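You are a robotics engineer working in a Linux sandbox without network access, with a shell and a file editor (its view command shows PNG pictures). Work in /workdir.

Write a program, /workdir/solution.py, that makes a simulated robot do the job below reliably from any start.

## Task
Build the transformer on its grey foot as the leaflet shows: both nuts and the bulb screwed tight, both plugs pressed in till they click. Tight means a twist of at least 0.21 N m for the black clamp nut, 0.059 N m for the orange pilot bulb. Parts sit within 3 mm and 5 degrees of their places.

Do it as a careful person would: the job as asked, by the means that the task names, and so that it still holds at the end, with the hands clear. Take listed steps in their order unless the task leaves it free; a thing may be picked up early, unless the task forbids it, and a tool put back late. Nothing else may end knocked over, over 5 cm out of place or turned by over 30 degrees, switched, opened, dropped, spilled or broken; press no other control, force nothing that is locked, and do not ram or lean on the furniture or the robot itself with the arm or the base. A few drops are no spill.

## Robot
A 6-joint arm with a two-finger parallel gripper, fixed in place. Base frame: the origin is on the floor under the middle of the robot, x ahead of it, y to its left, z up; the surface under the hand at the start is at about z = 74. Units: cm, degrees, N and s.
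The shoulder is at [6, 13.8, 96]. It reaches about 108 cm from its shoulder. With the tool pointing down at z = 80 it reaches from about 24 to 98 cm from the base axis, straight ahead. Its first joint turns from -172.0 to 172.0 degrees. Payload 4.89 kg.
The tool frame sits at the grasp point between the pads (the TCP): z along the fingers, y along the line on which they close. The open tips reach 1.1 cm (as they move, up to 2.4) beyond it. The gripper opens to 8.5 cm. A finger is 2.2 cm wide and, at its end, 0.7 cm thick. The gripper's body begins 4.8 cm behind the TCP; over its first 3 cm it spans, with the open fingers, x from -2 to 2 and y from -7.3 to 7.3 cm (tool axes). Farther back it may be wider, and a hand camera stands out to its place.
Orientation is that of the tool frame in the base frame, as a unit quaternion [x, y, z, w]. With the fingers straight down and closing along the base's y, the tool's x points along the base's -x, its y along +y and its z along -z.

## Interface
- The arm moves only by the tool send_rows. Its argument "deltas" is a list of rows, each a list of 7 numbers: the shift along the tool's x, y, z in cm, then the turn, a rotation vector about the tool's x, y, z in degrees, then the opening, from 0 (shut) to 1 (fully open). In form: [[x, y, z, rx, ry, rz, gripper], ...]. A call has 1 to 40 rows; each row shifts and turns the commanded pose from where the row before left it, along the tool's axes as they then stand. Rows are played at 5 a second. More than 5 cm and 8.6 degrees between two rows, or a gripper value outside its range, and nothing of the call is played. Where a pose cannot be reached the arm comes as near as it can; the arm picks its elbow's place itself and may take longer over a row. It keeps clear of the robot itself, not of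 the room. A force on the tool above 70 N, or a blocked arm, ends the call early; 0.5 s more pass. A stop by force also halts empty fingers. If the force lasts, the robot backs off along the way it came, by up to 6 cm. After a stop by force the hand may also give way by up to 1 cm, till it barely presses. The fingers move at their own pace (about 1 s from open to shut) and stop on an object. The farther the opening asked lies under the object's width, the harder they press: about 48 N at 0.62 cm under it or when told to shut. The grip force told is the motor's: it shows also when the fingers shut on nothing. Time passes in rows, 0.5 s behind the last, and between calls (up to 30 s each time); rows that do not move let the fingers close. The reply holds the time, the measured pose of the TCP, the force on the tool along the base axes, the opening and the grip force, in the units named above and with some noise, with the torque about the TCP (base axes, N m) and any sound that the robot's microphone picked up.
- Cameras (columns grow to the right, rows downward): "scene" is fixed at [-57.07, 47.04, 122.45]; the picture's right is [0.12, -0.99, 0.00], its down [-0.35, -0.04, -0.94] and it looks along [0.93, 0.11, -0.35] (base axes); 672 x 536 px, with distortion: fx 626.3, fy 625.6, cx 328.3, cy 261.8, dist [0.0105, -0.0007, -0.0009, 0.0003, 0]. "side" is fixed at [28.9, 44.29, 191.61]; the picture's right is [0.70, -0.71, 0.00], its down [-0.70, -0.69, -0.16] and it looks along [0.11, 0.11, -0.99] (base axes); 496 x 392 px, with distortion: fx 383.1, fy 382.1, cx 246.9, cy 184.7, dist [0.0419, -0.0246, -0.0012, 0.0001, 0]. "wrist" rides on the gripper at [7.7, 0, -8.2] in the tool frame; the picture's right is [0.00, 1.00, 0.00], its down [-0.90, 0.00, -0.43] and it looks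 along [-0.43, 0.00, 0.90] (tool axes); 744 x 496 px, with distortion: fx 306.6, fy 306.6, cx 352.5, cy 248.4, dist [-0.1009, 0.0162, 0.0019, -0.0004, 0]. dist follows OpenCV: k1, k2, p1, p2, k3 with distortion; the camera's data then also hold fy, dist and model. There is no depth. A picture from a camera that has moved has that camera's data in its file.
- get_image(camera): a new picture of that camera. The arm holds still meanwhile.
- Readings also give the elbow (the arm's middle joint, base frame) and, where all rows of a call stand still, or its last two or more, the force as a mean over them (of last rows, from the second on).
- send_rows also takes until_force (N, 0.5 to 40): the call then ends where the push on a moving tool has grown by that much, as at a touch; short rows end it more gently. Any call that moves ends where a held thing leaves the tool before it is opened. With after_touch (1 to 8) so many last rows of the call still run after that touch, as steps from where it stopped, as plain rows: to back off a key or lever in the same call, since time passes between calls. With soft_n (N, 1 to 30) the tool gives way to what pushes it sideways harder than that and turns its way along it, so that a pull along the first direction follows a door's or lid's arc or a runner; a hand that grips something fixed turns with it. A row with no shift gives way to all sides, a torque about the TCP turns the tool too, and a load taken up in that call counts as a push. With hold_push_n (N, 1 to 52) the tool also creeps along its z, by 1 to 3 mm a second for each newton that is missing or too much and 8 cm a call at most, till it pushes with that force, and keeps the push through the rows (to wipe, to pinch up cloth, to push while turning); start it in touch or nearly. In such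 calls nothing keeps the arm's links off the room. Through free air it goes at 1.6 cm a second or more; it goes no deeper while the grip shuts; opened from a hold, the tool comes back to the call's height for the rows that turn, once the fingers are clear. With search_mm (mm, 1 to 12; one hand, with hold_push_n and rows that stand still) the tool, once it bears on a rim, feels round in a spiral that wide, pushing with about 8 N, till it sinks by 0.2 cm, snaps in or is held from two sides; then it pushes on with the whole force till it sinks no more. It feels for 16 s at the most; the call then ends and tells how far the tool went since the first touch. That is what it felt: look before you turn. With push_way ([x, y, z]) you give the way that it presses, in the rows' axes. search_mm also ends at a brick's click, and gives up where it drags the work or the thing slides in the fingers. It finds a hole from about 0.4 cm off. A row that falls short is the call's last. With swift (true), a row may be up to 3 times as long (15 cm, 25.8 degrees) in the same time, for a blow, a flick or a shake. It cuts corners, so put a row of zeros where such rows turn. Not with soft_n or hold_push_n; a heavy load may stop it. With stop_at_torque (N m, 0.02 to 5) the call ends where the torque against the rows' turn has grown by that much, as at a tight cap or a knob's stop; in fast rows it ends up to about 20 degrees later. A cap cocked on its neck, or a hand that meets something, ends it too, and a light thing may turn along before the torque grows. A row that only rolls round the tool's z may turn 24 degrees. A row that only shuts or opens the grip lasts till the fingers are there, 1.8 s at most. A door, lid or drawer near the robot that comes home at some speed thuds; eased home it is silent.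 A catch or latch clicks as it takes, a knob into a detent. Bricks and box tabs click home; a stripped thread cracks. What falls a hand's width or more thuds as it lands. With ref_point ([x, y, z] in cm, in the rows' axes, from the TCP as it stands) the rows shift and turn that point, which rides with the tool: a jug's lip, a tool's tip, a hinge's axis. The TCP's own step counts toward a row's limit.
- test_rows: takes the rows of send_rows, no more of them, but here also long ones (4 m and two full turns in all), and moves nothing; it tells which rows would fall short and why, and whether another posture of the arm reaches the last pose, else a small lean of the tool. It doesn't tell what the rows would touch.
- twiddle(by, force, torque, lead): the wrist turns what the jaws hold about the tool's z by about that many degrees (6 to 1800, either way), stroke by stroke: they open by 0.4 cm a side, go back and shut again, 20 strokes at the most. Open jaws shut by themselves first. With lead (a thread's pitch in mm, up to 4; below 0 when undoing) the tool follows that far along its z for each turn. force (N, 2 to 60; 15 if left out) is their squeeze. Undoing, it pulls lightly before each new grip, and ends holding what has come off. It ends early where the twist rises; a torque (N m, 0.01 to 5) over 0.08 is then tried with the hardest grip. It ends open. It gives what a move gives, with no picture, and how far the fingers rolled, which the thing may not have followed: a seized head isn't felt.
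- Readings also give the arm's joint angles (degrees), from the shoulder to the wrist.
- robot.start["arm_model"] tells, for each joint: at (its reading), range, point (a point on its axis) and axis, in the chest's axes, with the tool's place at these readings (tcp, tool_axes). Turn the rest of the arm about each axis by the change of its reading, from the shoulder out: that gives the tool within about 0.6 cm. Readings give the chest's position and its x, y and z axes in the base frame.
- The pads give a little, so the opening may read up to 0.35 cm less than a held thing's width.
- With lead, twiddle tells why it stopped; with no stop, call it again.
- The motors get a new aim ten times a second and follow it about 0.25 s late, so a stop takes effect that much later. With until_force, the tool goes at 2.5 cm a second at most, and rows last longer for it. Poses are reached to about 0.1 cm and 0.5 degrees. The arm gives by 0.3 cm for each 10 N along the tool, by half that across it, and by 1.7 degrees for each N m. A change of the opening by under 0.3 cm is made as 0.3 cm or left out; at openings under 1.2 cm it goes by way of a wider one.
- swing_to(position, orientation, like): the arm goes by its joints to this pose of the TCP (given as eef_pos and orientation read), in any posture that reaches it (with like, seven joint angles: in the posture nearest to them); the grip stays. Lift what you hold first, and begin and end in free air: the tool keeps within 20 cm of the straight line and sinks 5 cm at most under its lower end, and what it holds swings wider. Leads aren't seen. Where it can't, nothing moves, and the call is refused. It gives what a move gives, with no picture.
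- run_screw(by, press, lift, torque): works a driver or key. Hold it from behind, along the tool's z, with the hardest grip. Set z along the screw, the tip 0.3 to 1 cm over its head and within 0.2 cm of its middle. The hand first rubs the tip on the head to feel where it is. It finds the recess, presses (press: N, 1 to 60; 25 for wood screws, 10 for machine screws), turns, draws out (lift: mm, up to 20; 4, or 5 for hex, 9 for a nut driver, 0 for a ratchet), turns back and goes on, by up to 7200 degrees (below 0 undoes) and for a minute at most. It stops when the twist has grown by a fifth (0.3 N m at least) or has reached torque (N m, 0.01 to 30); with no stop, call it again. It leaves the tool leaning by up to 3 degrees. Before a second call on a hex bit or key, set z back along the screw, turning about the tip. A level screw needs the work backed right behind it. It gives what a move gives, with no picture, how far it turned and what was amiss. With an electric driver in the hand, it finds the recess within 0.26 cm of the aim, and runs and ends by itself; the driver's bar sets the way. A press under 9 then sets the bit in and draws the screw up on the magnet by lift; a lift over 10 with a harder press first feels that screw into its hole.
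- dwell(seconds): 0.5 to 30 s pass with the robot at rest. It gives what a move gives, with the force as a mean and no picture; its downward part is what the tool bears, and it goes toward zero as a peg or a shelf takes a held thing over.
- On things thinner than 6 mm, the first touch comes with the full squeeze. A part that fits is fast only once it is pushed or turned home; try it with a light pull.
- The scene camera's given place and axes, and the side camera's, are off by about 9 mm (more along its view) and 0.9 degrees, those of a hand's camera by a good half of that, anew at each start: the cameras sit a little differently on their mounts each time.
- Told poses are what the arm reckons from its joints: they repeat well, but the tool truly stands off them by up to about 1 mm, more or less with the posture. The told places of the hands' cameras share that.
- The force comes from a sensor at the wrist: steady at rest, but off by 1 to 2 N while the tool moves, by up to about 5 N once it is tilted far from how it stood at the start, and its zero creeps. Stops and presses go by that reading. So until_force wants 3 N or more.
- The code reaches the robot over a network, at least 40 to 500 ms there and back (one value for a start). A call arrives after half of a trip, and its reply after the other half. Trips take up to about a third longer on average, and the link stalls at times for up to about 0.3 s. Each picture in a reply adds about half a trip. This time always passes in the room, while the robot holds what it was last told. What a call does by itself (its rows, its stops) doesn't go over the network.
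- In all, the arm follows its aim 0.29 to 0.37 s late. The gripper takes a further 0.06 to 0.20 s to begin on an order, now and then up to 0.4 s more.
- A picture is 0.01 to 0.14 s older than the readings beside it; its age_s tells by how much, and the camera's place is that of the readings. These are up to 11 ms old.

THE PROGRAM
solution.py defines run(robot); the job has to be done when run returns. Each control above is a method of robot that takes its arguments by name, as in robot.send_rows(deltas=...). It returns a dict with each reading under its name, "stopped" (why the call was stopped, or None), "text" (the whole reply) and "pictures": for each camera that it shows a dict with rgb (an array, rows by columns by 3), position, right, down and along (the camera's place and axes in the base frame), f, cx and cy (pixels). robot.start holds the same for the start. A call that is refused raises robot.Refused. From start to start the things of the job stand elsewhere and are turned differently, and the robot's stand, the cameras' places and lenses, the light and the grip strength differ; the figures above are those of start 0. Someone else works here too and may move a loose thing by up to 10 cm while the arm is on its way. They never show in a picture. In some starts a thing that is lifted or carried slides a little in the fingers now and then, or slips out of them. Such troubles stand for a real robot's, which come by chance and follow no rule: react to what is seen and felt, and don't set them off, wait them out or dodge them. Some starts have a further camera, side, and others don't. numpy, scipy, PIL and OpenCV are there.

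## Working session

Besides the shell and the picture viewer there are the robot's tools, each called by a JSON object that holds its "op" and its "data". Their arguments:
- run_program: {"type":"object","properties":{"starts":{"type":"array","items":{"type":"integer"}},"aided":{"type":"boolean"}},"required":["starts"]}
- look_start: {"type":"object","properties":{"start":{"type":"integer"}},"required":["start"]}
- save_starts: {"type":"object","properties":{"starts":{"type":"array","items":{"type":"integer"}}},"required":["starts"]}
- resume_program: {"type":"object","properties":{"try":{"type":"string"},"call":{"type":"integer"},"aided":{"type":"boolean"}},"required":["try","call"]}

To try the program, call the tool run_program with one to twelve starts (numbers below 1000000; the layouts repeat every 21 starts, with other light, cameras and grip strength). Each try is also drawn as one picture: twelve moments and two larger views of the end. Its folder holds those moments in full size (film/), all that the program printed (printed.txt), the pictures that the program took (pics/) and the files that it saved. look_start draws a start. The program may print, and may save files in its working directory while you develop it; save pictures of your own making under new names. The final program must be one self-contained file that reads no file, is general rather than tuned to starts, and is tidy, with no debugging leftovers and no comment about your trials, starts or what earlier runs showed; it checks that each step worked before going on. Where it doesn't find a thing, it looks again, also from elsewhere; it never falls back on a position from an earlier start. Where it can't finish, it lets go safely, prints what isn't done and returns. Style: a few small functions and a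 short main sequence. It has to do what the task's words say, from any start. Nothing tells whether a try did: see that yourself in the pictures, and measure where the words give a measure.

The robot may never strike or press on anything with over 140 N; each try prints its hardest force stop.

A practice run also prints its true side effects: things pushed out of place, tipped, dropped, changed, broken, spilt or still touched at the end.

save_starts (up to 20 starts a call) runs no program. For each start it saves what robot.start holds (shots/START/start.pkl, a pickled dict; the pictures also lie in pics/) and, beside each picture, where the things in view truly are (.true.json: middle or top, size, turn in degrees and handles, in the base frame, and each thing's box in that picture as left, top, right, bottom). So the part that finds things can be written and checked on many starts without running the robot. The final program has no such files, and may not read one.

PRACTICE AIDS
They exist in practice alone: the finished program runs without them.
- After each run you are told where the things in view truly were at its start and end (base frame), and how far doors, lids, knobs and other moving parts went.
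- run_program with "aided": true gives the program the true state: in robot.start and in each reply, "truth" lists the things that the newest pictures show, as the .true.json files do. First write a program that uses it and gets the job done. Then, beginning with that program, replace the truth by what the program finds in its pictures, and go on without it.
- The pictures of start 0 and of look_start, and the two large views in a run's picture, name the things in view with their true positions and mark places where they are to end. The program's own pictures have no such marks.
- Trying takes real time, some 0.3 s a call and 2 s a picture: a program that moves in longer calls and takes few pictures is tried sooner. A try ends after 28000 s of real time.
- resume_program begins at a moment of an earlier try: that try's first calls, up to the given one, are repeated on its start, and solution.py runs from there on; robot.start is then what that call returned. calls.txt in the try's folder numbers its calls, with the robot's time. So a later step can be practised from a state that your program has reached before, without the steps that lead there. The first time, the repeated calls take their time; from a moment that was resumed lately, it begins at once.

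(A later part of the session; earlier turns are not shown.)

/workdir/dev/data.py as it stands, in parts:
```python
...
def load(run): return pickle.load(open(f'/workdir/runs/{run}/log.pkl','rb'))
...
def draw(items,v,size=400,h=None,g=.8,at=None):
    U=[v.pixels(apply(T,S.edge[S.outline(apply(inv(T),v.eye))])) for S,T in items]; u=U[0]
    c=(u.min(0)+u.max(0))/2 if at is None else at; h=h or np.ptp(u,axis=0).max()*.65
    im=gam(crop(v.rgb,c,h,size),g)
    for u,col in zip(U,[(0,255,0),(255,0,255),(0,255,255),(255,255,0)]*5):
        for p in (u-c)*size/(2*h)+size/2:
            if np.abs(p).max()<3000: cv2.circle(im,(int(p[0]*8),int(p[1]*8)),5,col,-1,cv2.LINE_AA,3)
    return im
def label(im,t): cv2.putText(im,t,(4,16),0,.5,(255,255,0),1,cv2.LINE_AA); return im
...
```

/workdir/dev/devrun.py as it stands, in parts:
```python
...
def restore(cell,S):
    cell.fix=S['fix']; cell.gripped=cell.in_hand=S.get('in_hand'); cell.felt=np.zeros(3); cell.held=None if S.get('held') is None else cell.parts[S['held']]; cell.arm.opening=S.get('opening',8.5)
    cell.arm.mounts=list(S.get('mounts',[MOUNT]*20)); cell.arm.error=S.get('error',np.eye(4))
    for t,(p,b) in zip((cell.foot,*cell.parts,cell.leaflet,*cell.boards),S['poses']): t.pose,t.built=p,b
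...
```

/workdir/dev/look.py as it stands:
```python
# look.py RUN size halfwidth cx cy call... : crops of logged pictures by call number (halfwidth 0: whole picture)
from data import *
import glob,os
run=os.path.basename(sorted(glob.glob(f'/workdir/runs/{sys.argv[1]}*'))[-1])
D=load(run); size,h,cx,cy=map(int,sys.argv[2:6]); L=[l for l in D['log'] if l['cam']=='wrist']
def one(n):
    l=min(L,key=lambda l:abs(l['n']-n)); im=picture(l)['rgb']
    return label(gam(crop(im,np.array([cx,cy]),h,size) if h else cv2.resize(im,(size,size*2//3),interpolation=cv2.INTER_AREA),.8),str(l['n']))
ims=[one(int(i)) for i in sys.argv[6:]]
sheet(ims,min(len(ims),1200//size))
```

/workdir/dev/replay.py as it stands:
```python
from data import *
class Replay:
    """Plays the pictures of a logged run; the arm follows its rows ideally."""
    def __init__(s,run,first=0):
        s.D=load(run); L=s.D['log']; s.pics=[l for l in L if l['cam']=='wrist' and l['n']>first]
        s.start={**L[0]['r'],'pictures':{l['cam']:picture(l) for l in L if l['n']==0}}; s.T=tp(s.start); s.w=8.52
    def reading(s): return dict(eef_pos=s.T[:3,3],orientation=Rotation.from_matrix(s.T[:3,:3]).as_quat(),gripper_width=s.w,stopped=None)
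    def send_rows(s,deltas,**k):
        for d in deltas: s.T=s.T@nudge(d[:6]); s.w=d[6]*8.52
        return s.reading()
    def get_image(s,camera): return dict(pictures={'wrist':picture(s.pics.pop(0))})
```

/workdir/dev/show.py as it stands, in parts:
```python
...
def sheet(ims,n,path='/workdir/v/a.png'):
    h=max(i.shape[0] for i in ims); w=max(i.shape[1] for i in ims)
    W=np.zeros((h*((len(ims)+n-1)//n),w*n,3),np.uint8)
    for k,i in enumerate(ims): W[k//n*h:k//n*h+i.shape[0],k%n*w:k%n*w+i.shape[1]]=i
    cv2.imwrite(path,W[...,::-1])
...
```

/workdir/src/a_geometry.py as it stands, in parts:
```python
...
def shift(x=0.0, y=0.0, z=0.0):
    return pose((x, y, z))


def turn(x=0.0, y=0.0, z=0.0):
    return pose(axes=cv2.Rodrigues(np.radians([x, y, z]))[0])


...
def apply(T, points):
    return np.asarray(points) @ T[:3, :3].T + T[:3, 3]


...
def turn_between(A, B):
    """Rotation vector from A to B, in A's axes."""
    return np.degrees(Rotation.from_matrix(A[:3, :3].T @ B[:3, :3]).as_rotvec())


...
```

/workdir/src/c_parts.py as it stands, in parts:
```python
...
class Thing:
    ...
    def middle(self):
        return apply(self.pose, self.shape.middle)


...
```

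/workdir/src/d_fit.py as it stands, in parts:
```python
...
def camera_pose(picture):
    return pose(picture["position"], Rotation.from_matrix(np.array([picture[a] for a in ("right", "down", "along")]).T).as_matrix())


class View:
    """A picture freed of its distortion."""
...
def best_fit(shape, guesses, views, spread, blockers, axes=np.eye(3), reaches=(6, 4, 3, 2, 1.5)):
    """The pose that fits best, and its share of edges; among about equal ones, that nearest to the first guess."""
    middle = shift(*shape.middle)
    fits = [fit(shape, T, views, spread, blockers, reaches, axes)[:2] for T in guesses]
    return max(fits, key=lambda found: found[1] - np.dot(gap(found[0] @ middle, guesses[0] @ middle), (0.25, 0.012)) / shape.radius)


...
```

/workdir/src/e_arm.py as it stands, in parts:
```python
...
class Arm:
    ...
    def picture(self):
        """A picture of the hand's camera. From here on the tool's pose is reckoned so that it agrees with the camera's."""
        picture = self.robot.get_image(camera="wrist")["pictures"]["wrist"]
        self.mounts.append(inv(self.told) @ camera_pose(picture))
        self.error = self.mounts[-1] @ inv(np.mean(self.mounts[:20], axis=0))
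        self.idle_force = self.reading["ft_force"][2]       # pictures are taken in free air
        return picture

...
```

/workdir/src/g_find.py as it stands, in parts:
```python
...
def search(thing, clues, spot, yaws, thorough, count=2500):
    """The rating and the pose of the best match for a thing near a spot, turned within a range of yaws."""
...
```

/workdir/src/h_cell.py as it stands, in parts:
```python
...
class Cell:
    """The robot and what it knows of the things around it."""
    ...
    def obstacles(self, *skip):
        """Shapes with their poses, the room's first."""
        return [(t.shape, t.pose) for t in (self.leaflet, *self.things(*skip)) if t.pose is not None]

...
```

```bash
cd /workdir/dev && python look.py 040_start380298 400 70 352 250 392 397 && cp ../v/a.png ../v/b.png; cat sum.py | head -50; for r in ../runs/040_* ../runs/033_*; do echo "$(basename $r): $(awk '/^take/{b=($2=="bulb"||$2=="rolling")} b&&/^take/{printf "\n   TAKE %s", $0} b&&/slid\?|held|felt|down to|searched/{printf "\n     %s", $0}' $r/log.txt | cut -c1-140)"; done | head -150
```

```text
# sum.py PREFIX: one compact line per step of each run
import sys,glob,re,numpy as np
for d in sorted(glob.glob(f'/workdir/runs/{sys.argv[1]}*')):
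    out=d.split('/')[-1]+':'; t=''
    for l in open(d+'/log.txt'):
        l=l.rstrip(); w=l.split()
        if l.startswith('=='): out+=f" | {l[3:7].strip()}@{w[-2]}"; t=w[-1]
        elif l.startswith('take'): out+=' '+{'None':'B','board':'S'}.get(w[-1],'')+'L'+re.search(r'lean (\d+)',l)[1]
        elif l.startswith('down to'): out+=f' d{float(w[-1]):.1f}' if abs(float(w[-1]))>.22 else ''
        elif l.startswith('drag'): out+=' DRAG'
        elif l.startswith('searched'): out+=f' s{float(w[-1]):.1f}'
        elif l.startswith('rocked'): out+=f' r{float(w[-1]):.1f}'
        elif l.startswith('   slid'): out+=' slid' if float(w[2])>float(w[1])+.15 else f' low{w[1]}'
        elif l.startswith('   felt'): out+=' f'+re.findall(r'-?\d+\.\d*',l)[2]
        elif l.startswith('sits'):
            v=[float(x) for x in re.findall(r'-?\d+\.\d*',l)]; o=np.hypot(*v[:2]); out+=f' off{o:.2f}'*int(o>.14)+f' sh{v[6]}'*int(v[6]<.68)+f' yaw{v[5]:.0f}'*int(abs(v[5])>3 and 'nut' not in l and 'bulb' not in l)
        elif l.startswith('   pull'): out+=f' PULL{w[1]}'
        elif l.startswith('   twist'): out+=f' T{w[1]}'
        elif l.startswith('locate'):
            v=[float(x) for x in re.findall(r'-?\d+\.\d*',l)]
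            if len(v)<4 or v[0]<.45 or max(map(abs,v[1:]))>1: out+=f' ({l[7:]})'
        elif l.startswith('watch'):
            v=[float(x) for x in re.findall(r'-?\d+\.\d*',l)]; out+=f' W{np.hypot(*v[-3:-1]):.2f}'*int(np.hypot(*v[-3:-1])>.06)
        elif l.startswith(('follow wide','!','No view')): out+=f'\n      [{l[:100]}]'
        elif 'heard' in l and "'snap'" not in l: out+=' HEARD'+l.split("'heard':")[1][:20]
    print(out,t)
040_start380298: 
   TAKE take bulb shift [0.08 2.03] [0.77 0.66] lean 21.0 grasp [ 0.   -1.86  3.37] [1. 0. 0.] [ 0.    0.92 -0.38] 3.4 board
        slid? 0.56 0.71
        held [-0.01 -0.01 -0.01] [0.01 0.02 0.02] 0.56
        felt [-0.05 -0.    0.05]
        slid? 0.6 0.82
        held [0.24 0.   0.15] [-0.01  7.59 -0.03] 0.82
        felt [-0.07 -0.    0.08]
     down to 0.98
       #58 160s 3 hold_push_n=12 search_mm=3 p=54.66 -46.07 78.54 F=0.1 0.9 6.2 M=0.13 -0.22 -0.03 w=1.76/18 stopped in row 3: it sank and b
     searched to 0.03
   TAKE take bulb shift [0.03 0.  ] [0.57 0.56] lean 0.0 grasp [ 0.   -0.    3.91] [-1.  0.  0.] [ 0.  0. -1.] 3.4 holder
        slid? 0.29 0.51
        held [-0.18 -0.01 -0.36] [ 0.01 -7.98 -0.  ] 0.51
        felt [ 0.5  0.  -0.7]
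        slid? 0.49 0.57
        held [-0.01  0.   -0.01] [-0.    0.01  0.  ] 0.49
   TAKE take rolling [1.5 0. ] lean 0.0 3.4000000000000004 None
   TAKE take bulb shift [0.09 3.27] [0.79 0.75] lean 9.0 grasp [0.   1.94 1.7 ] [1. 0. 0.] [ 0.   -0.97 -0.26] 2.5 None
   TAKE take bulb shift [0.04 1.  ] [0.77 0.7 ] lean 58.0 grasp [ 0.   -1.68  3.16] [-1.  0.  0.] [ 0.    0.5  -0.87] 3.4 holder
        slid? 0.44 0.66
        held [-0.01 -0.02  0.13] [-0.01 -0.2   0.01] 0.66
        felt [ 0.12  0.   -0.19]
        slid? 0.55 0.65
        held [-0.01 -0.02  0.  ] [-0.01 -0.02  0.01] 0.55
     down to 0.13
040_start419261: 
   TAKE take bulb shift [0.   2.43] [0.57 0.02] lean 37.0 grasp [ 0.   -1.6   3.83] [-1.  0.  0.] [ 0.    0.79 -0.61] 3.4 board
   TAKE take bulb shift [0.03 1.2 ] [0.88 0.81] lean 5.0 grasp [ 0.   -1.71  2.2 ] [-1.  0.  0.] [0. 1. 0.] 3.4 None
   TAKE take bulb shift [0.01 1.72] [0.75 0.66] lean 58.0 grasp [0.   1.68 3.61] [1. 0. 0.] [ 0.   -0.5  -0.87] 3.4 board
        held [0.01 0.02 0.01] [-0.02 -0.03  0.01] 0.83
        felt [-0.1   0.    0.19]
        held [0. 0. 0.] [-0.    0.01 -0.  ] 0.78
     down to 0.01
   TAKE take bulb shift [0.01 0.  ] [0.85 0.8 ] lean 8.0 grasp [0.   0.22 3.9 ] [1. 0. 0.] [ 0.   -0.13 -0.99] 3.4 holder
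        slid? 0.6 0.76
        held [-0.11  0.01  0.02] [ 0.06 -1.04 -0.01] 0.76
        felt [ 0.1  -0.   -0.15]
        held [0.   0.01 0.  ] [ 0.04  0.04 -0.  ] 0.8
     down to 0.08
040_start463377: 
   TAKE take bulb shift [0.02 1.05] [0.79 0.8 ] lean 19.0 grasp [0.   2.39 2.06] [1. 0. 0.] [ 0.   -0.99 -0.13] 3.4 None
   TAKE take bulb shift [0.  0.8] [0.87 0.79] lean 45.0 grasp [0.   1.99 3.13] [1. 0. 0.] [ 0.   -0.71 -0.71] 3.4 board
        held [-0.01  0.    0.  ] [-0.   -0.02  0.  ] 0.84
        felt [-0.02 -0.    0.07]
        held [0. 0. 0.] [-0. -0.  0.] 0.85
     down to 0.02
   TAKE take bulb shift [0.03 0.  ] [0.75 0.56] lean 15.0 grasp [0.   0.44 3.85] [1. 0. 0.] [ 0.   -0.26 -0.97] 3.4 holder
        slid? 0.64 0.77
        held [-0.   -0.    0.01] [-0.01 -0.05  0.  ] 0.64
        felt [ 0.06 -0.   -0.1 ]
        slid? 0.57 0.71
        held [-0.   -0.01 -0.  ] [ 0.03 -0.   -0.01] 0.57
     down to 0.11
040_start489703: 
   TAKE take bulb shift [0.01 0.22] [0.81 0.86] lean 50.0 grasp [0.   1.57 3.74] [1. 0. 0.] [ 0.   -0.61 -0.79] 3.4 board
        held [0.01 0.02 0.01] [-0.03 -0.02  0.03] 0.68
        felt [-0.09  0.    0.19]
        slid? 0.58 0.78
        held [ 0.06 -0.   -0.09] [ 0.02 -0.13 -0.02] 0.78
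        felt [-0.03  0.    0.08]
     down to 0.03
   TAKE take bulb shift [0.03 0.  ] [0.71 0.52] lean 23.0 grasp [0.   0.66 4.18] [1. 0. 0.] [ 0.   -0.38 -0.92] 3.4 holder
        slid? 0.59 0.72
        held [-0.02  0.02 -0.01] [-0.02 -0.    0.01] 0.59
        felt [ 0.05 -0.   -0.08]
        slid? 0.6 0.7
        held [-0.  0.  0.] [ 0.02 -0.02 -0.01] 0.6
     down to 0.09
040_start652486: 
   TAKE take bulb shift [0.04 1.43] [0.83 0.87] lean 49.0 grasp [0.   1.85 3.38] [1. 0. 0.] [ 0.   -0.61 -0.79] 3.4 board
        slid? 0.64 0.64
        held [ 0.02 -0.02  0.02] [-0.01  0.01  0.  ] 0.64
        felt [-0.02 -0.    0.04]
        slid? 0.64 0.6
        held [-0.01  0.   -0.02] [-0.02 -0.01  0.02] 0.64
     down to 0.06
   TAKE take bulb shift [0.01 0.  ] [0.7  0.64] lean 7.0 grasp [0.   0.22 3.9 ] [1. 0. 0.] [ 0.   -0.13 -0.99] 3.4 holder
        slid? 0.6 0.72
        held [-0.02 -0.01 -0.01] [ 0.01 -0.01 -0.  ] 0.6
        felt [ 0.09 -0.   -0.13]
        slid? 0.57 0.71
        held [-0.    0.01 -0.  ] [-0.03  0.01  0.  ] 0.57
     down to 0.07
040_start718383: 
   TAKE take bulb shift [0.03 2.55] [0.92 0.87] lean 58.0 grasp [0.   1.68 3.61] [1. 0. 0.] [ 0.   -0.5  -0.87] 3.4 board
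   TAKE take rolling [0.11 0.  ] lean 60.0 3.4000000000000004 board
        slid? 0.2 0.81
        held [ 0.   -0.02  0.24] [ 0.05 -0.72 -0.03] 0.81
        felt [ 0.03  0.   -0.05]
        held [-0.   -0.01  0.01] [ 0.03 -0.01 -0.02] 0.76
     down to -0.0
   TAKE take bulb shift [0.02 0.  ] [0.89 0.92] lean 0.0 grasp [0.   0.   3.91] [1. 0. 0.] [ 0. -0. -1.] 3.4 holder
        held [ 0.   -0.02 -0.  ] [-0.02  0.01 -0.  ] 0.79
        felt [ 0.  0. -0.]
        held [-0.  0. -0.] [ 0.01 -0.01  0.  ] 0.69
     down to 0.09
040_start841001: 
   TAKE take bulb shift [0.07 1.13] [0.91 0.87] lean 4.0 grasp [ 0.   -2.01  2.2 ] [-1.  0.  0.] [0. 1. 0.] 3.4 None
   TAKE take bulb shift [0.01 0.11] [0.77 0.69] lean 51.0 grasp [0.   1.85 3.38] [1. 0. 0.] [ 0.   -0.61 -0.79] 3.4 board
        held [ 0.   -0.03  0.01] [ 0.03 -0.03 -0.03] 0.92
        felt [ 0.08  0.   -0.17]
        held [ 0. -0.  0.] [-0.  0.  0.] 0.92
     down to 0.09
   TAKE take bulb shift [0. 0.] [0.92 0.9 ] lean 0.0 grasp [0.   0.   3.91] [1. 0. 0.] [ 0. -0. -1.] 3.4 holder
        slid? 0.62 0.81
        held [ 0.01 -0.02 -0.08] [-0.02 -0.27 -0.  ] 0.81
        felt [ 0.    0.   -0.01]
        held [-0. -0. -0.] [-0.01 -0.01  0.  ] 0.79
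     down to 0.08
040_start843619: 
   TAKE take bulb shift [0.03 1.44] [0.84 0.8 ] lean 12.0 grasp [ 0.   -2.01  2.2 ] [-1.  0.  0.] [0. 1. 0.] 3.4 None
   TAKE take bulb shift [0.05 1.03] [0.81 0.73] lean 61.0 grasp [0.   1.68 3.61] [1. 0. 0.] [ 0.   -0.5  -0.87] 3.4 board
        slid? 0.59 0.66
        held [-0.01  0.04 -0.  ] [-0.01 -0.02  0.01] 0.59
        felt [-0.03  0.    0.05]
        slid? 0.53 0.61
        held [ 0.01 -0.01  0.  ] [-0.01  0.02  0.01] 0.53
     down to 0.02
   TAKE take bulb shift [0.01 0.  ] [0.75 0.68] lean 8.0 grasp [0.   0.17 3.9 ] [1. 0. 0.] [ 0.   -0.13 -0.99] 3.4 holder
        slid? 0.16 0.69
        held [-0.4   0.05  0.18] [-0.03 -0.32  0.01] 0.69
        felt [ 0.3  -0.   -0.44]
        held [0.01 0.02 0.  ] [-0.    0.04  0.  ] 0.84
     down to 0.06
040_start857848: 
   TAKE take bulb shift [0.01 4.28] [0.93 0.88] lean 51.0 grasp [0.   1.85 3.38] [1. 0. 0.] [ 0.   -0.61 -0.79] 3.4 board
        held [0.01 0.02 0.01] [-0.02 -0.02  0.02] 0.91
        felt [-0.03  0.    0.07]
        held [-0. -0. -0.] [ 0.01  0.   -0.01] 0.82
     down to -0.03
   TAKE take bulb shift [0.01 0.  ] [0.94 0.86] lean 0.0 grasp [0.   0.   3.91] [1. 0. 0.] [ 0. -0. -1.] 3.4 holder
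        held [-0.02  0.01 -0.02] [-0.    0.03  0.  ] 0.71
        felt [ 0.01 -0.   -0.01]
        slid? 0.59 0.85
        held [-0.01  0.   -0.06] [ 0.02 -0.32  0.  ] 0.85
        felt [-0.02  0.    0.03]
     down to 0.09
040_start879123: 
   TAKE take bulb shift [0.08 1.23] [0.82 0.74] lean 59.0 grasp [0.   1.68 3.61] [1. 0. 0.] [ 0.   -0.5  -0.87] 3.4 board
        slid? 0.61 0.77
        held [-0.22 -0.01  0.33] [-0.03  0.27  0.02] 0.77
        felt [ 0.05  0.   -0.09]
        held [-0. -0. -0.] [-0.01  0.01  0.01] 0.77
     down to -0.01
   TAKE take bulb shift [0.01 0.  ] [0.81 0.78] lean 0.0 grasp [0.   0.   3.91] [1. 0. 0.] [ 0. -0. -1.] 3.4 holder
        slid? 0.44 0.6
        held [-0.02 -0.02 -0.07] [-0.  0. -0.] 0.6
        felt [ 0.05  0.   -0.07]
        held [ 0.   -0.01 -0.  ] [-0.02 -0.01  0.  ] 0.71
```

View /workdir/v/b.png

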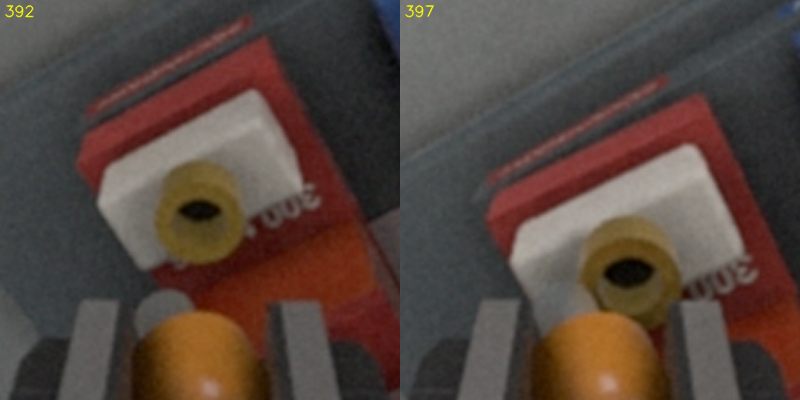

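```bash
cd /workdir/dev && cat > t.py <<'E'
import glob,re,collections,numpy as np
S=collections.defaultdict(list)
for d in sorted(glob.glob('/workdir/runs/0[234]*/log.txt')):
    if d.split('/')[3][:3]<'024': continue
    L=open(d).read().split('\n')
    for i,l in enumerate(L):
        if l.startswith('take') and not l.startswith('take rolling'):
            name=l[5:l.index(' shift')]; op=float(re.findall(r'\] (\d+\.\d)',l)[-1])
            for m in L[i+1:i+5]:
                g=re.search(r'w=([\d.]+)/(\d+)',m)
                if g and int(g[2])>5: S[name].append((float(g[1]),op,d.split('/')[3],i)); break
for n,v in S.items():
    print(n,sorted(collections.Counter(x[0] for x in v).items()))
print([x for x in S['bulb'] if x[0]>1.86 or x[0]<1.65])
E
python t.py
```

```text
bulb [(1.71, 6), (1.72, 5), (1.73, 2), (1.75, 8), (1.76, 24), (1.77, 20), (1.78, 3), (1.79, 4), (1.8, 35), (1.81, 8), (1.83, 1), (1.85, 1), (1.92, 1), (1.95, 1), (1.96, 1), (1.97, 1), (3.55, 3), (3.56, 4)]
core [(1.98, 3), (1.99, 16), (2.0, 27), (2.01, 16), (2.02, 1)]
blue coil [(4.46, 1), (4.47, 6), (4.48, 27), (4.49, 14), (4.5, 5), (4.51, 3), (4.52, 10), (4.53, 2)]
red coil [(4.46, 1), (4.47, 8), (4.48, 23), (4.49, 13), (4.5, 8), (4.51, 3), (4.52, 8), (4.54, 1)]
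yoke [(0.0, 1), (1.98, 3), (1.99, 11), (2.0, 27), (2.01, 18), (2.02, 1)]
saddle [(3.03, 2), (3.04, 5), (3.07, 2), (3.08, 3), (3.09, 1), (3.11, 3), (3.12, 18), (3.13, 14), (3.14, 2), (3.15, 3), (3.16, 7), (3.17, 1), (3.2, 8), (3.51, 1), (3.53, 2)]
bar [(2.39, 8), (2.4, 17), (2.41, 6), (2.43, 2), (2.44, 11), (2.45, 5), (2.48, 5), (2.49, 2)]
nut [(0.0, 1), (2.75, 1), (2.76, 1), (2.79, 1), (2.8, 1), (2.83, 2), (2.84, 3), (2.85, 1), (2.87, 9), (2.88, 38), (2.89, 12), (2.9, 1), (2.92, 3), (2.93, 1), (2.99, 10), (3.0, 29), (3.01, 8)]
plug [(0.0, 1), (3.58, 5), (3.59, 10), (3.6, 72), (3.61, 2), (3.64, 2)]
holder [(3.58, 4), (3.59, 14), (3.6, 63), (3.61, 2), (3.63, 1)]
[(3.56, 5.2, '027_start2', 42), (1.95, 3.4, '029_start10', 472), (3.56, 5.2, '030_start20', 42), (3.55, 5.2, '030_start3', 42), (3.55, 5.2, '031_start31', 42), (3.55, 5.2, '032_start31', 45), (1.92, 3.4, '032_start31', 601), (3.56, 5.2, '032_start44', 45), (1.97, 3.4, '033_start30', 525), (3.56, 5.2, '033_start41', 45), (1.96, 3.4, '040_start380298', 531)]
```

```bash
cd /workdir && for x in 029_start10:472 032_start31:601 033_start30:525; do r=${x%:*}; n=${x#*:}; echo "=== $r"; awk '/^take bulb/{c++} c>=1&&/^==/{if(c>=1&&$2=="core")exit} c>=1&&!/^  #/' runs/$r/log.txt | cut -c1-150; echo ...; sed -n "$((n+1)),$((n+32))p" runs/$r/log.txt | cut -c1-150; done
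```

```text
=== 029_start10
take bulb shift [0.01 0.14] [0.95 0.92] lean 6.0 grasp [2.39 0.   2.06] [0. 1. 0.] [-0.99  0.   -0.13] 3.4 None
locate bulb 1.04 [ 0.08  0.   -0.07]
take bulb shift [0.03 1.75] [0.81 0.68] lean 57.0 grasp [1.41 0.   3.94] [ 0. -1.  0.] [-0.5   0.   -0.87] 3.4 board
   slid? 0.54 0.68
   held [ 0.   -0.02  0.01] [ 0.01 -0.02 -0.01] 0.54
      base [ 0.02  0.03 -0.01] [0.11 0.04 0.37] 0.7
   felt [ 0.03  0.   -0.06]
   slid? 0.5 0.65
   held [-0.08  0.    0.13] [-0.03 -0.14  0.02] 0.65
      base [ 0.03  0.01 -0.01] [ 0.14  0.02 -0.08] 0.78
   felt [ 0.06  0.   -0.12]
down to 0.03
...
take bulb shift [0.02 0.  ] [0.77 0.8 ] lean 0.0 grasp [-0.    0.    3.91] [0. 1. 0.] [ 0.  0. -1.] 3.4 holder
  #353 798s 3  p=56.09 -51.97 81.80 F=0.6 -0.6 -0.2 M=0.04 0.05 0.00 w=3.39/0  
  #354 801s 3 until_force=8 p=56.09 -51.98 78.74 F=0.5 -0.6 -0.2 M=0.05 0.04 0.01 w=3.39/0  
  #355 802s 2  p=56.10 -51.98 78.76 F=0.5 -0.4 -0.2 M=0.05 0.10 0.01 w=1.95/19  
  #356 804s 4  p=56.09 -51.96 82.29 F=0.5 0.0 -0.5 M=-0.01 0.10 -0.01 w=1.95/19  
  #357 807s 11  p=61.18 -12.52 88.21 F=0.2 0.7 -0.5 M=0.01 0.07 0.00 w=1.95/19  
  #358 pic 111 bulb
   slid? 0.43 0.39
   held [-0.  0. -0.] [-0.01 -0.    0.  ] 0.43
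      base [-0.   -0.05 -0.  ] [ 0.    0.01 -0.01] 0.88
  #359 810s 3  p=60.67 -12.81 87.68 F=0.8 -0.3 0.1 M=-0.02 0.08 0.00 w=1.95/19  
  #360 814s 21 until_force=4 p=60.72 -12.78 86.25 F=0.7 0.0 0.7 M=-0.03 0.07 0.01 w=1.95/19 stopped in row 16: touch 
   felt [ 0.06 -0.   -0.09]
  #361 815s 1  p=60.69 -12.79 87.09 F=0.7 0.3 -0.8 M=-0.05 0.12 0.00 w=1.95/19  
  #362 817s 3  p=61.32 -12.48 87.02 F=0.1 0.0 0.3 M=-0.05 -0.05 0.00 w=1.95/19  
  #363 pic 112 bulb
   slid? 0.45 0.45
   held [ 0.   -0.01  0.  ] [ 0.01  0.02 -0.  ] 0.45
      base [-0.    0.01  0.  ] [0.   0.   0.03] 0.81
  #364 819s 3  p=61.30 -12.50 86.62 F=0.1 -0.2 0.1 M=-0.03 0.04 0.00 w=1.95/19  
  #365 821s 8 until_force=7 p=61.37 -12.55 86.18 F=1.2 -0.8 1.3 M=-0.01 0.11 -0.01 w=1.95/19 stopped in row 6: touch 
down to 0.5
  #366 826s 3 hold_push_n=12 search_mm=3 p=61.41 -12.68 85.65 F=-0.4 0.7 8.1 M=-0.03 0.09 -0.02 w=1.76/17 stopped in row 3: it sank and bears again, o
searched to -0.03
  #367 828s 2  p=61.42 -12.68 85.65 F=0.6 -0.1 0.1 M=0.01 0.12 -0.01 w=2.62/0  
  #368 829s 5  p=61.53 -12.67 90.65 F=0.1 0.1 -0.2 M=-0.02 0.06 0.00 w=2.62/0  
  #369 pic 113 bulb
  #370 834s 17  p=60.91 -13.82 92.72 F=0.6 -0.3 -0.1 M=0.03 0.09 0.01 w=2.62/0  
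  #371 pic 114 bulb
sits bulb [0.2  0.06 0.63] [ 0.01  0.01 -0.88] 0.79
  #372 836s 2  p=60.91 -13.82 92.71 F=0.6 -0.2 0.0 M=0.02 0.06 0.01 w=2.94/0  
  #373 841s 19  p=61.26 -12.67 90.19 F=0.6 -0.4 -0.2 M=0.05 0.08 0.00 w=2.94/0  
=== 032_start31
take bulb shift [0.03 0.43] [0.96 0.91] lean 18.0 grasp [ 1.15 -1.5   1.77] [ 0.  0. -1.] [-0.61  0.79  0.  ] 5.2 None
locate bulb 1.07 [ 0.03 -0.07 -0.03]
watch (4.6, array([ 46.58, -18.23,  74.89])) [ 0.  0. -0.]
take bulb shift [0.04 1.11] [0.79 0.73] lean 57.0 grasp [0.   1.68 3.61] [1. 0. 0.] [ 0.   -0.5  -0.87] 3.4 board
   slid? 0.64 0.71
   held [ 0.01 -0.04  0.01] [ 0.04 -0.   -0.03] 0.64
      base [-0.06  0.04 -0.  ] [ 0.07 -0.03  0.27] 0.84
   felt [ 0.03  0.   -0.06]
   slid? 0.53 0.68
   held [0.   0.01 0.  ] [-0.02  0.01  0.01] 0.53
      base [-0.01  0.01  0.01] [0.04 0.03 0.04] 0.85
down to 0.07
...
take bulb shift [0.08 0.  ] [0.68 0.58] lean 0.0 grasp [0.   0.   3.91] [1. 0. 0.] [ 0. -0. -1.] 3.4 holder
  #441 1215s 3  p=56.06 -51.85 81.74 F=-0.4 0.2 0.6 M=-0.08 -0.06 -0.02 w=3.4/0  
  #442 1218s 3 until_force=8 p=56.04 -51.91 78.89 F=-0.2 0.4 0.7 M=-0.09 -0.08 -0.01 w=3.4/0  
  #443 1220s 2  p=56.05 -51.90 78.90 F=-0.4 0.6 0.8 M=-0.05 -0.11 -0.01 w=1.92/20  
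  #444 1222s 4 until_force=16 p=56.04 -51.85 82.39 F=0.1 0.6 0.4 M=-0.11 0.03 -0.02 w=1.92/21  
  #445 1225s 11  p=61.33 -12.71 88.52 F=-0.6 0.9 0.1 M=0.00 -0.10 -0.03 w=1.92/21  
  #446 pic 136 bulb
   slid? 0.24 0.59
   held [-0.39 -0.02 -0.1 ] [-0.02 -8.17  0.  ] 0.59
      base [-0.01  0.   -0.  ] [0.   0.   0.05] 0.91
  #447 1228s 6  p=60.96 -13.04 87.81 F=-0.6 0.2 0.6 M=-0.03 -0.09 -0.01 w=1.92/21  
  #448 1232s 21 until_force=4 p=60.83 -13.00 86.36 F=-0.4 0.5 0.6 M=-0.11 -0.07 -0.01 w=1.92/20 stopped in row 16: touch 
   felt [ 0.08  0.   -0.11]
  #449 1233s 1  p=60.85 -13.03 87.12 F=-0.5 0.4 0.2 M=-0.09 -0.05 -0.01 w=1.92/20  
  #450 1234s 3  p=61.60 -12.61 87.14 F=-0.7 0.4 0.6 M=-0.06 -0.13 -0.04 w=1.92/20  
  #451 pic 137 bulb
   slid? 0.59 0.64
   held [-0.01 -0.01 -0.01] [-0.01  0.03 -0.  ] 0.59
      base [ 0.02 -0.01  0.  ] [0.   0.   0.08] 0.87
  #452 1236s 3  p=61.55 -12.70 86.81 F=-0.5 0.4 0.7 M=-0.11 -0.05 -0.02 w=1.92/19  
  #453 1238s 8 until_force=7 p=61.57 -12.65 86.23 F=0.0 0.4 0.5 M=-0.09 0.03 0.00 w=1.84/17 stopped in row 6: touch 
down to 0.39
  #454 1250s 3 hold_push_n=12 search_mm=3 p=61.37 -12.90 85.71 F=-1.1 0.9 8.5 M=-0.17 -0.01 -0.01 w=1.72/19 stopped in row 3: it sank and bears again,
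searched to -0.13
  #455 1251s 2  p=61.37 -12.90 85.71 F=0.1 1.0 0.6 M=-0.12 0.02 0.00 w=2.64/0  
  #456 1253s 5  p=62.10 -13.06 90.60 F=-0.4 0.3 0.3 M=-0.06 -0.02 -0.06 w=2.64/0  
  #457 pic 138 bulb
  #458 1258s 19  p=60.36 -13.57 92.76 F=-0.0 0.4 0.3 M=-0.05 0.04 -0.05 w=2.64/0  
  #459 pic 139 bulb
   fits [np.float64(0.81), np.float64(0.58), np.float64(0.81)]
sits bulb [ 0.18 -0.13  0.63] [-0.02  0.02  0.86] 0.81
  #460 1259s 2  p=60.36 -13.57 92.76 F=0.0 0.3 0.3 M=-0.05 0.01 -0.05 w=3.04/0  
=== 033_start30
take bulb shift [0.01 1.04] [0.77 0.64] lean 21.0 grasp [ 0.   -1.86  3.37] [1. 0. 0.] [ 0.    0.92 -0.38] 3.4 board
   slid? 0.52 0.68
   held [ 0.16 -0.02  0.23] [-0.01  7.79 -0.02] 0.68
      base [-0.    0.06  0.  ] [ 0.09 -0.02 -0.09] 0.89
   felt [-0.11 -0.    0.13]
   held [ 0.   -0.02 -0.  ] [-0.01 -0.04 -0.01] 0.82
      base [ 0.01  0.01 -0.01] [ 0.02 -0.06  0.04] 0.88
down to 0.93
searched to -0.2
...
take bulb shift [0.01 0.  ] [0.7  0.66] lean 0.0 grasp [0.   0.   3.91] [1. 0. 0.] [ 0. -0. -1.] 3.4 holder
  #386 1197s 3  p=55.33 -44.88 81.85 F=0.2 -0.3 -0.4 M=0.01 0.01 0.04 w=3.4/0  
  #387 1200s 3 until_force=8 p=55.40 -44.85 78.80 F=-0.2 -0.1 0.2 M=-0.01 -0.03 0.02 w=3.4/0  
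  #388 1202s 2  p=55.41 -44.84 78.81 F=-0.2 0.1 0.4 M=-0.08 -0.09 0.03 w=1.97/18  
  #389 1205s 4 until_force=16 p=55.39 -44.78 82.30 F=0.2 0.1 -1.4 M=-0.04 0.00 0.01 w=1.97/17  
  #390 1208s 11  p=60.90 -11.77 88.38 F=0.3 0.2 -0.4 M=-0.03 -0.01 0.03 w=1.97/18  
  #391 pic 120 bulb
   slid? 0.37 0.5
   held [ 0.    0.01 -0.  ] [0.   0.03 0.  ] 0.37
      base [ 0.01 -0.    0.  ] [0.   0.   0.12] 0.91
  #392 1211s 3  p=60.36 -12.00 87.71 F=0.3 -0.1 -0.6 M=-0.01 0.01 0.03 w=1.97/17  
  #393 1215s 21 until_force=4 p=60.35 -11.97 86.31 F=-0.4 -0.3 -0.5 M=0.00 -0.08 0.02 w=1.97/17 stopped in row 15: touch 
   felt [ 0.05 -0.   -0.08]
  #394 1216s 1  p=60.35 -12.00 87.12 F=-0.5 -0.3 -0.8 M=0.01 -0.11 0.02 w=1.97/17  
  #395 1218s 3  p=60.95 -11.76 87.12 F=0.3 0.2 -0.7 M=-0.09 -0.01 0.04 w=1.97/17  
  #396 pic 121 bulb
   slid? 0.4 0.55
   held [-0.01  0.   -0.  ] [ 0.01 -0.02  0.  ] 0.4
      base [-0.   -0.02  0.  ] [0.   0.   0.05] 0.83
  #397 1220s 3  p=61.04 -11.70 86.69 F=-0.3 -0.3 -0.3 M=-0.02 -0.05 0.03 w=1.97/18  
  #398 1222s 8 until_force=7 p=61.10 -11.78 86.23 F=0.2 0.1 -0.4 M=-0.04 0.00 0.03 w=1.89/18 stopped in row 5: touch 
down to 0.46
  #399 1229s 3 hold_push_n=12 search_mm=3 p=60.92 -11.63 85.61 F=-0.2 -0.2 7.1 M=-0.08 -0.02 0.02 w=1.73/17 stopped in row 3: it sank and bears again,
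searched to -0.16
  #400 1230s 2  p=60.92 -11.63 85.61 F=0.1 0.1 -0.5 M=-0.02 -0.01 0.03 w=2.65/0  
  #401 1232s 5  p=61.01 -11.67 90.63 F=-0.1 -0.3 -0.7 M=0.04 -0.03 0.01 w=2.65/0  
  #402 pic 122 bulb
  #403 1237s 14  p=60.56 -12.91 92.65 F=0.1 0.1 -0.7 M=-0.04 -0.08 0.02 w=2.65/0  
  #404 pic 123 bulb
   fits [np.float64(0.9), np.float64(0.89), np.float64(0.89)]
sits bulb [-0.02  0.02  0.59] [-0.05  0.04  0.13] 0.9
  #405 1239s 2  p=60.56 -12.92 92.64 F=-0.1 0.1 -0.8 M=0.01 -0.03 0.02 w=3.05/0  
```

```bash
cd /workdir/dev && cat data.py | sed -n 8,40p; cat t_held.py | head -30; cat ../src/d_fit.py
```

```text
def load(run): return pickle.load(open(f'/workdir/runs/{run}/log.pkl','rb'))
def tp(r): return pose(r['eef_pos'],Rotation.from_quat(r['orientation']).as_matrix())
def view(l,fix=np.eye(4)): return View(picture(l),tp(l['r']),l['r']['gripper_width'],fix)
def views(D,tag,fix=np.eye(4)): return [view(l,fix) for l in D['log'] if l['tag']==tag and l['cam']=='wrist']
class Fake:
    start={'eef_pos':[50,0,100],'orientation':[0,1,0,0],'gripper_width':8.5}
def truth_of(D,cell):
    out={}; nuts=list(D['truth'].get('black clamp nut',[]))
    for th in [cell.foot,*cell.parts,cell.leaflet,*cell.boards]:
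        name=NAMES.get(th.name) or ('left' if th is cell.boards[0] else 'right')+' transformer parts board'
        L=([nuts.pop()] if nuts else []) if th.name=='nut' else D['truth'].get(name,[])
        if L: out[th]=L[0]
    return out
def draw(items,v,size=400,h=None,g=.8,at=None):
    U=[v.pixels(apply(T,S.edge[S.outline(apply(inv(T),v.eye))])) for S,T in items]; u=U[0]
    c=(u.min(0)+u.max(0))/2 if at is None else at; h=h or np.ptp(u,axis=0).max()*.65
    im=gam(crop(v.rgb,c,h,size),g)
    for u,col in zip(U,[(0,255,0),(255,0,255),(0,255,255),(255,255,0)]*5):
        for p in (u-c)*size/(2*h)+size/2:
            if np.abs(p).max()<3000: cv2.circle(im,(int(p[0]*8),int(p[1]*8)),5,col,-1,cv2.LINE_AA,3)
    return im
def label(im,t): cv2.putText(im,t,(4,16),0,.5,(255,255,0),1,cv2.LINE_AA); return im
def euler(T): return Rotation.from_matrix(T[:3,:3]).as_euler('ZYX',degrees=True)
from replay import *
from devrun import *
def plugm(b,*more,rims=(),X=1.8,Y=.9,top=1.8,tip=((0.19,-1.1),(0.09,-1.4))):
    pins=[("steel",lathe((0.19,0),*tip,x=x,sides=12)) for x in(-.95,.95)]
    return Shape([('white',block(X,Y,(0,top),b)),*pins,*more],rims,step=.15)
sock=(("brass", lathe((0.8, 1.8), (0.8, 2.8))),)
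for run,n,k,idx,side in (('016_start18',259,9,range(7,13),1),):
    D=load(run); cell=Cell(Fake); restore(cell,D['states'][n]); th=cell.parts[k]
    G=pose((0,1.61,2.51),np.c_[np.cross((side,0,0),(0,-.7071,-.7071)),(side,0,0),(0,-.7071,-.7071)])
    for name,S in (('old',th.shape),*((f'b{b}',plugm(b,*sock,rims=[(ring(.5,2.8),UP)])) for b in(.1,.15,.2))):
        print(name)
        for i in idx:
            v=view(D['log'][i],cell.fix); tool=camera_pose(D['log'][i]['pic'])@inv(np.mean(cell.arm.mounts,axis=0)); v.tool=tool; v.hand=(v.hand[0],tool)
            T0=tool@inv(G); T,sh,_=fit(S,T0,[v],(.3,.05,.3,.5,8,.5),(),(6,4,3,2,1.5,1.5,1.5),tool[:3,:3])
            d=inv(T0)@T; print('  ',i,'tips',apply(d,(0,0,-1.4)),'mid',apply(d,(0,0,.9))-(0,0,.9),turn_between(np.eye(4),d),round(sh,2))
from c_parts import *

# ---------------------------------------------------------------- pictures, and poses fitted to their edges

MOUNT = shift(7.7, 0, -8.2) @ turn(y=-25.5) @ turn(z=90)


@lru_cache(None)
def hand_body(width):
    return Body(hand_solids(width)[:9])


def sample(image, at, how=cv2.INTER_LINEAR):
    """The image's values at rows of pixel places; 0 outside."""
    return cv2.remap(image, at.astype(np.float32), None, how)


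def camera_pose(picture):
    return pose(picture["position"], Rotation.from_matrix(np.array([picture[a] for a in ("right", "down", "along")]).T).as_matrix())


class View:
    """A picture freed of its distortion."""

    def __init__(self, picture, tool, width, fix=np.eye(4)):
        self.pose = camera_pose(picture) @ fix
        self.tool, self.hand = tool, (hand_body(round(width, 1)), tool)
        rows, columns = picture["rgb"].shape[:2]
        self.f, self.centre = picture["f"], np.array([picture["cx"] + 40, picture["cy"] + 20])
        lens = np.array([[self.f, 0, picture["cx"]], [0, picture.get("fy", self.f), picture["cy"]], [0, 0, 1]])
        ideal = np.array([[self.f, 0, self.centre[0]], [0, self.f, self.centre[1]], [0, 0, 1]])
        x, y = cv2.initUndistortRectifyMap(lens, np.array(picture.get("dist", np.zeros(5)), float), None, ideal,
                                           (columns + 80, rows + 40), cv2.CV_32FC1)
        self.rgb = cv2.remap(np.ascontiguousarray(picture["rgb"]), x, y, cv2.INTER_CUBIC, borderMode=cv2.BORDER_REPLICATE)
        self.valid = np.uint8((x > 2) & (x < columns - 3) & (y > 2) & (y < rows - 3))
        smooth = cv2.GaussianBlur(np.sqrt(self.rgb + np.float32(8)), (0, 0), 0.7)
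        self.dx, self.dy = cv2.Sobel(smooth, -1, 1, 0, scale=1 / 8), cv2.Sobel(smooth, -1, 0, 1, scale=1 / 8)

    @property
    def eye(self):
        return self.pose[:3, 3]

    def pixels(self, points):
        seen = (points - self.eye) @ self.pose[:3, :3]
        return seen[..., :2] / np.maximum(seen[..., 2:], 1e-3) * self.f + self.centre

    def paint(self, mask, corners):
        """Clears the mask where a convex solid covers it."""
        depth = (corners - self.eye) @ self.pose[:3, 2] - 1
        near, far = corners[depth <= 0], corners[depth > 0]
        if len(far):
            cuts = far[:, None] + (near - far[:, None]) * (depth[depth > 0, None] / np.subtract.outer(depth[depth > 0], depth[depth <= 0]))[..., None]
            cv2.fillConvexPoly(mask, cv2.convexHull(np.int32(self.pixels(np.vstack([far, *cuts])))), 0)

    def shows(self, points, blockers=()):
        """Which points lie in the picture with nothing in front of them."""
        shown = sample(self.valid, self.pixels(points)[None], cv2.INTER_NEAREST)[0] > 0
        for (body, T), grown in ((self.hand, 0.12), *((blocker, -0.02) for blocker in blockers)):
            if shown.any():
                shown[shown] = ~body.hides(apply(inv(T), points[shown]), apply(inv(T), self.eye), grown)
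        return shown

    def nearest_edges(self, at, normals, reach):
        """How far along each normal an edge lies, in pixels, and how distinct it is."""
        steps = np.arange(-reach - 0.5, reach + 0.6, 0.5)
        line = at[:, None] + steps[:, None] * normals[:, None]
        sideways = normals[:, None, ::-1] * (1, -1)
        slope = sum(sample(self.dx, line + k * sideways) * normals[:, None, :1]
                    + sample(self.dy, line + k * sideways) * normals[:, None, 1:] for k in (-1, 0, 1))
        slope = np.linalg.norm(slope / 3, axis=2)
        before, here, after = slope[:, :-2], slope[:, 1:-1], slope[:, 2:]
        merit = np.where((here >= before) & (here > after), np.sqrt(here) * np.exp(-0.5 * (steps[1:-1] / reach) ** 2), 0)
        best = np.arange(len(at)), merit.argmax(1)
        offset = steps[1:-1][best[1]] + 0.25 * (before - after)[best] / np.minimum((before - 2 * here + after)[best], -1e-6)
        return np.where(merit[best] > 0, [offset, np.clip((here[best] - 0.06) / 0.2, 0, 1)], 0)


def edge_terms(shape, T, view, reach, blockers):
    """A shape's visible edge points, how their misses change as they move, the misses, and their weights."""
    chosen = shape.outline(apply(inv(T), view.eye))
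    chosen = chosen[view.shows(apply(T, shape.edge[chosen]), blockers)] if len(chosen) else chosen
    if not len(chosen):
        return np.zeros((0, 3)), np.zeros((0, 3)), np.zeros(0), np.zeros(0)
    points = apply(T, shape.edge[chosen])
    at = view.pixels(points)
    normals = unit(view.pixels(points + 0.01 * shape.along[chosen] @ T[:3, :3].T) - at)[:, ::-1] * (1, -1)
    slopes = np.stack([dot(view.pixels(points + 0.01 * axis) - at, normals)[:, 0] / 0.01 for axis in np.eye(3)], 1)
    return points, slopes, *view.nearest_edges(at, normals, reach)


def leverage(points, slopes, T):
    """How the misses change as the points shift along and turn about the axes of T."""
    return np.c_[slopes @ T[:3, :3], np.radians(np.cross(points - T[:3, 3], slopes)) @ T[:3, :3]]


def nudge(x):
    return shift(*x[:3]) @ turn(*x[3:])


def fit(shape, guess, views, spread, blockers=(), reaches=(5, 3, 2, 1.5), axes=np.eye(3), slack=np.full(6, 1e-6)):
    """Draws a pose onto the edges in the views.

    spread tells how far it may stray from the guess along and about the axes, slack how far the camera may
    be off its place. Gives the pose, the share of its edges that were found, and the camera's correction.
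    """
    pivot, x = pose(apply(guess, shape.middle), axes), np.zeros(12)
    stiffness = np.r_[spread, slack] ** -2.0
    T, cameras = guess, [view.pose for view in views]
    for reach in reaches:
        terms = [edge_terms(shape, T, view, reach, blockers) for view in views]
        J = np.vstack([np.c_[leverage(points, slopes, pivot), -leverage(points, slopes, view.pose)]
                       for (points, slopes, _, _), view in zip(terms, views)])
        misses, weights = (np.concatenate([term[i] for term in terms]) for i in (2, 3))
        step = np.zeros(12)
        for _ in range(6):
            trust = weights / (1 + ((misses - J @ step) / (0.25 * reach + 0.1)) ** 2)
            step = np.linalg.solve(J.T * trust @ J + np.diag(stiffness), J.T @ (trust * misses) - stiffness * x)
        x += step
        T = pivot @ nudge(x[:6]) @ inv(pivot) @ guess
        for view, camera in zip(views, cameras):
            view.pose = camera @ nudge(x[6:])
    return T, (weights * (np.abs(misses - J @ step) < 1)).sum() / (len(weights) + 5), nudge(x[6:])


def best_fit(shape, guesses, views, spread, blockers, axes=np.eye(3), reaches=(6, 4, 3, 2, 1.5)):
    """The pose that fits best, and its share of edges; among about equal ones, that nearest to the first guess."""
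    middle = shift(*shape.middle)
    fits = [fit(shape, T, views, spread, blockers, reaches, axes)[:2] for T in guesses]
    return max(fits, key=lambda found: found[1] - np.dot(gap(found[0] @ middle, guesses[0] @ middle), (0.25, 0.012)) / shape.radius)


def around(T, step):
    """A pose and its eight neighbours in the ground plane."""
    return [T @ shift(x, y) for x in (0, -step, step) for y in (0, -step, step)]
```

```bash
cd /workdir/dev && cat > t.py <<'E'
from data import *
from devrun import restore
ims=[]
for run,ns in (('029_start10',(358,363)),('032_start31',(446,451)),('033_start30',(391,396)),('040_start380298',(392,397))):
    D=load(run); G=None
    for n in ns:
        l=[l for l in D['log'] if l['n']==n][0]
        cell=Cell(Fake); restore(cell,l['state']); th=cell.parts[-1]
        G=cell.gripped if G is None else G
        tool=camera_pose(l['pic'])@inv(np.mean(cell.arm.mounts,axis=0)); v=View(picture(l),tool,l['r']['gripper_width'],cell.fix)
        bl=cell.obstacles()[1:]; middle=shift(*apply(G,th.shape.middle))
        for cocks,sx in (((0,),.2),((-10,10),2)):
            slides=[shift(x,0,z)@turn(y=a)@turn(x=c) for x in (0,-.5,.5) for z in (0,-.4,.5,1) for a in (0,-20,-8,8,20) for c in cocks]
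            T,sh=best_fit(th.shape,[tool@middle@s@inv(middle)@G for s in slides],[v],(0.1, 0.02 if sx<1 else .05, 0.1, sx, 1.5, 0.2),bl,tool[:3,:3])
            d=inv(tool)@T; print(run,n,cocks,round(sh,2),'mid',apply(d,th.shape.middle)-middle[:3,3],'tip',d[:3,3]-G[:3,3],turn_between(np.eye(4),d@inv(G)))
            ims.append(label(draw([(th.shape,T)],v,300),f'{n} {sh:.2f}'))
sheet(ims,4)
E
OMP_NUM_THREADS=1 python t.py
```

```text
029_start10 358 (0,) 0.39 mid [0. 0. 0.] tip [-0.  0.  0.] [-0.01 -0.15  0.  ]
029_start10 358 (-10, 10) 0.76 mid [ 0.04  0.03 -0.06] tip [ 0.07  0.43 -0.11] [-12.81   0.98   0.08]
029_start10 363 (0,) 0.45 mid [ 0.01 -0.01 -0.  ] tip [ 0.02 -0.01 -0.  ] [-0.   0.3  0. ]
029_start10 363 (-10, 10) 0.83 mid [ 0.16  0.02 -0.23] tip [ 0.18  0.43 -0.27] [-13.12   0.53   0.05]
032_start31 446 (0,) 0.59 mid [-0.13 -0.02 -0.08] tip [-0.39 -0.02 -0.1 ] [-0.02 -8.17  0.  ]
032_start31 446 (-10, 10) 0.84 mid [-0.1   0.03 -0.1 ] tip [-0.11  0.35 -0.13] [-10.25  -0.57  -0.05]
032_start31 451 (0,) 0.62 mid [-0.13 -0.01 -0.1 ] tip [-0.35 -0.01 -0.11] [-0.02 -7.21  0.  ]
032_start31 451 (-10, 10) 0.87 mid [-0.09  0.02 -0.14] tip [-0.11  0.29 -0.16] [-8.85 -0.46 -0.04]
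033_start30 391 (0,) 0.5 mid [0.04 0.02 0.02] tip [0.29 0.02 0.  ] [0.01 8.08 0.  ]
033_start30 391 (-10, 10) 0.69 mid [ 0.11 -0.07 -0.41] tip [-0.47 -0.4  -0.54] [ 10.44 -19.28   1.59]
033_start30 396 (0,) 0.55 mid [0.04 0.02 0.01] tip [ 0.29  0.02 -0.01] [0.   8.22 0.  ]
033_start30 396 (-10, 10) 0.69 mid [-0.06 -0.1  -0.1 ] tip [-0.28 -0.42 -0.14] [10.29 -7.17  0.61]
040_start380298 392 (0,) 0.51 mid [ 0.06 -0.01 -0.35] tip [-0.18 -0.01 -0.36] [ 0.01 -7.98 -0.  ]
040_start380298 392 (-10, 10) 0.7 mid [-0.16 -0.09 -0.  ] tip [-0.43 -0.45 -0.06] [11.5  -8.93  0.67]
040_start380298 397 (0,) 0.56 mid [-0.13  0.01 -0.04] tip [-0.37  0.01 -0.05] [ 0.01 -8.03 -0.  ]
040_start380298 397 (-10, 10) 0.72 mid [-0.15 -0.06 -0.03] tip [-0.4  -0.38 -0.08] [10.02 -8.44  0.73]
```

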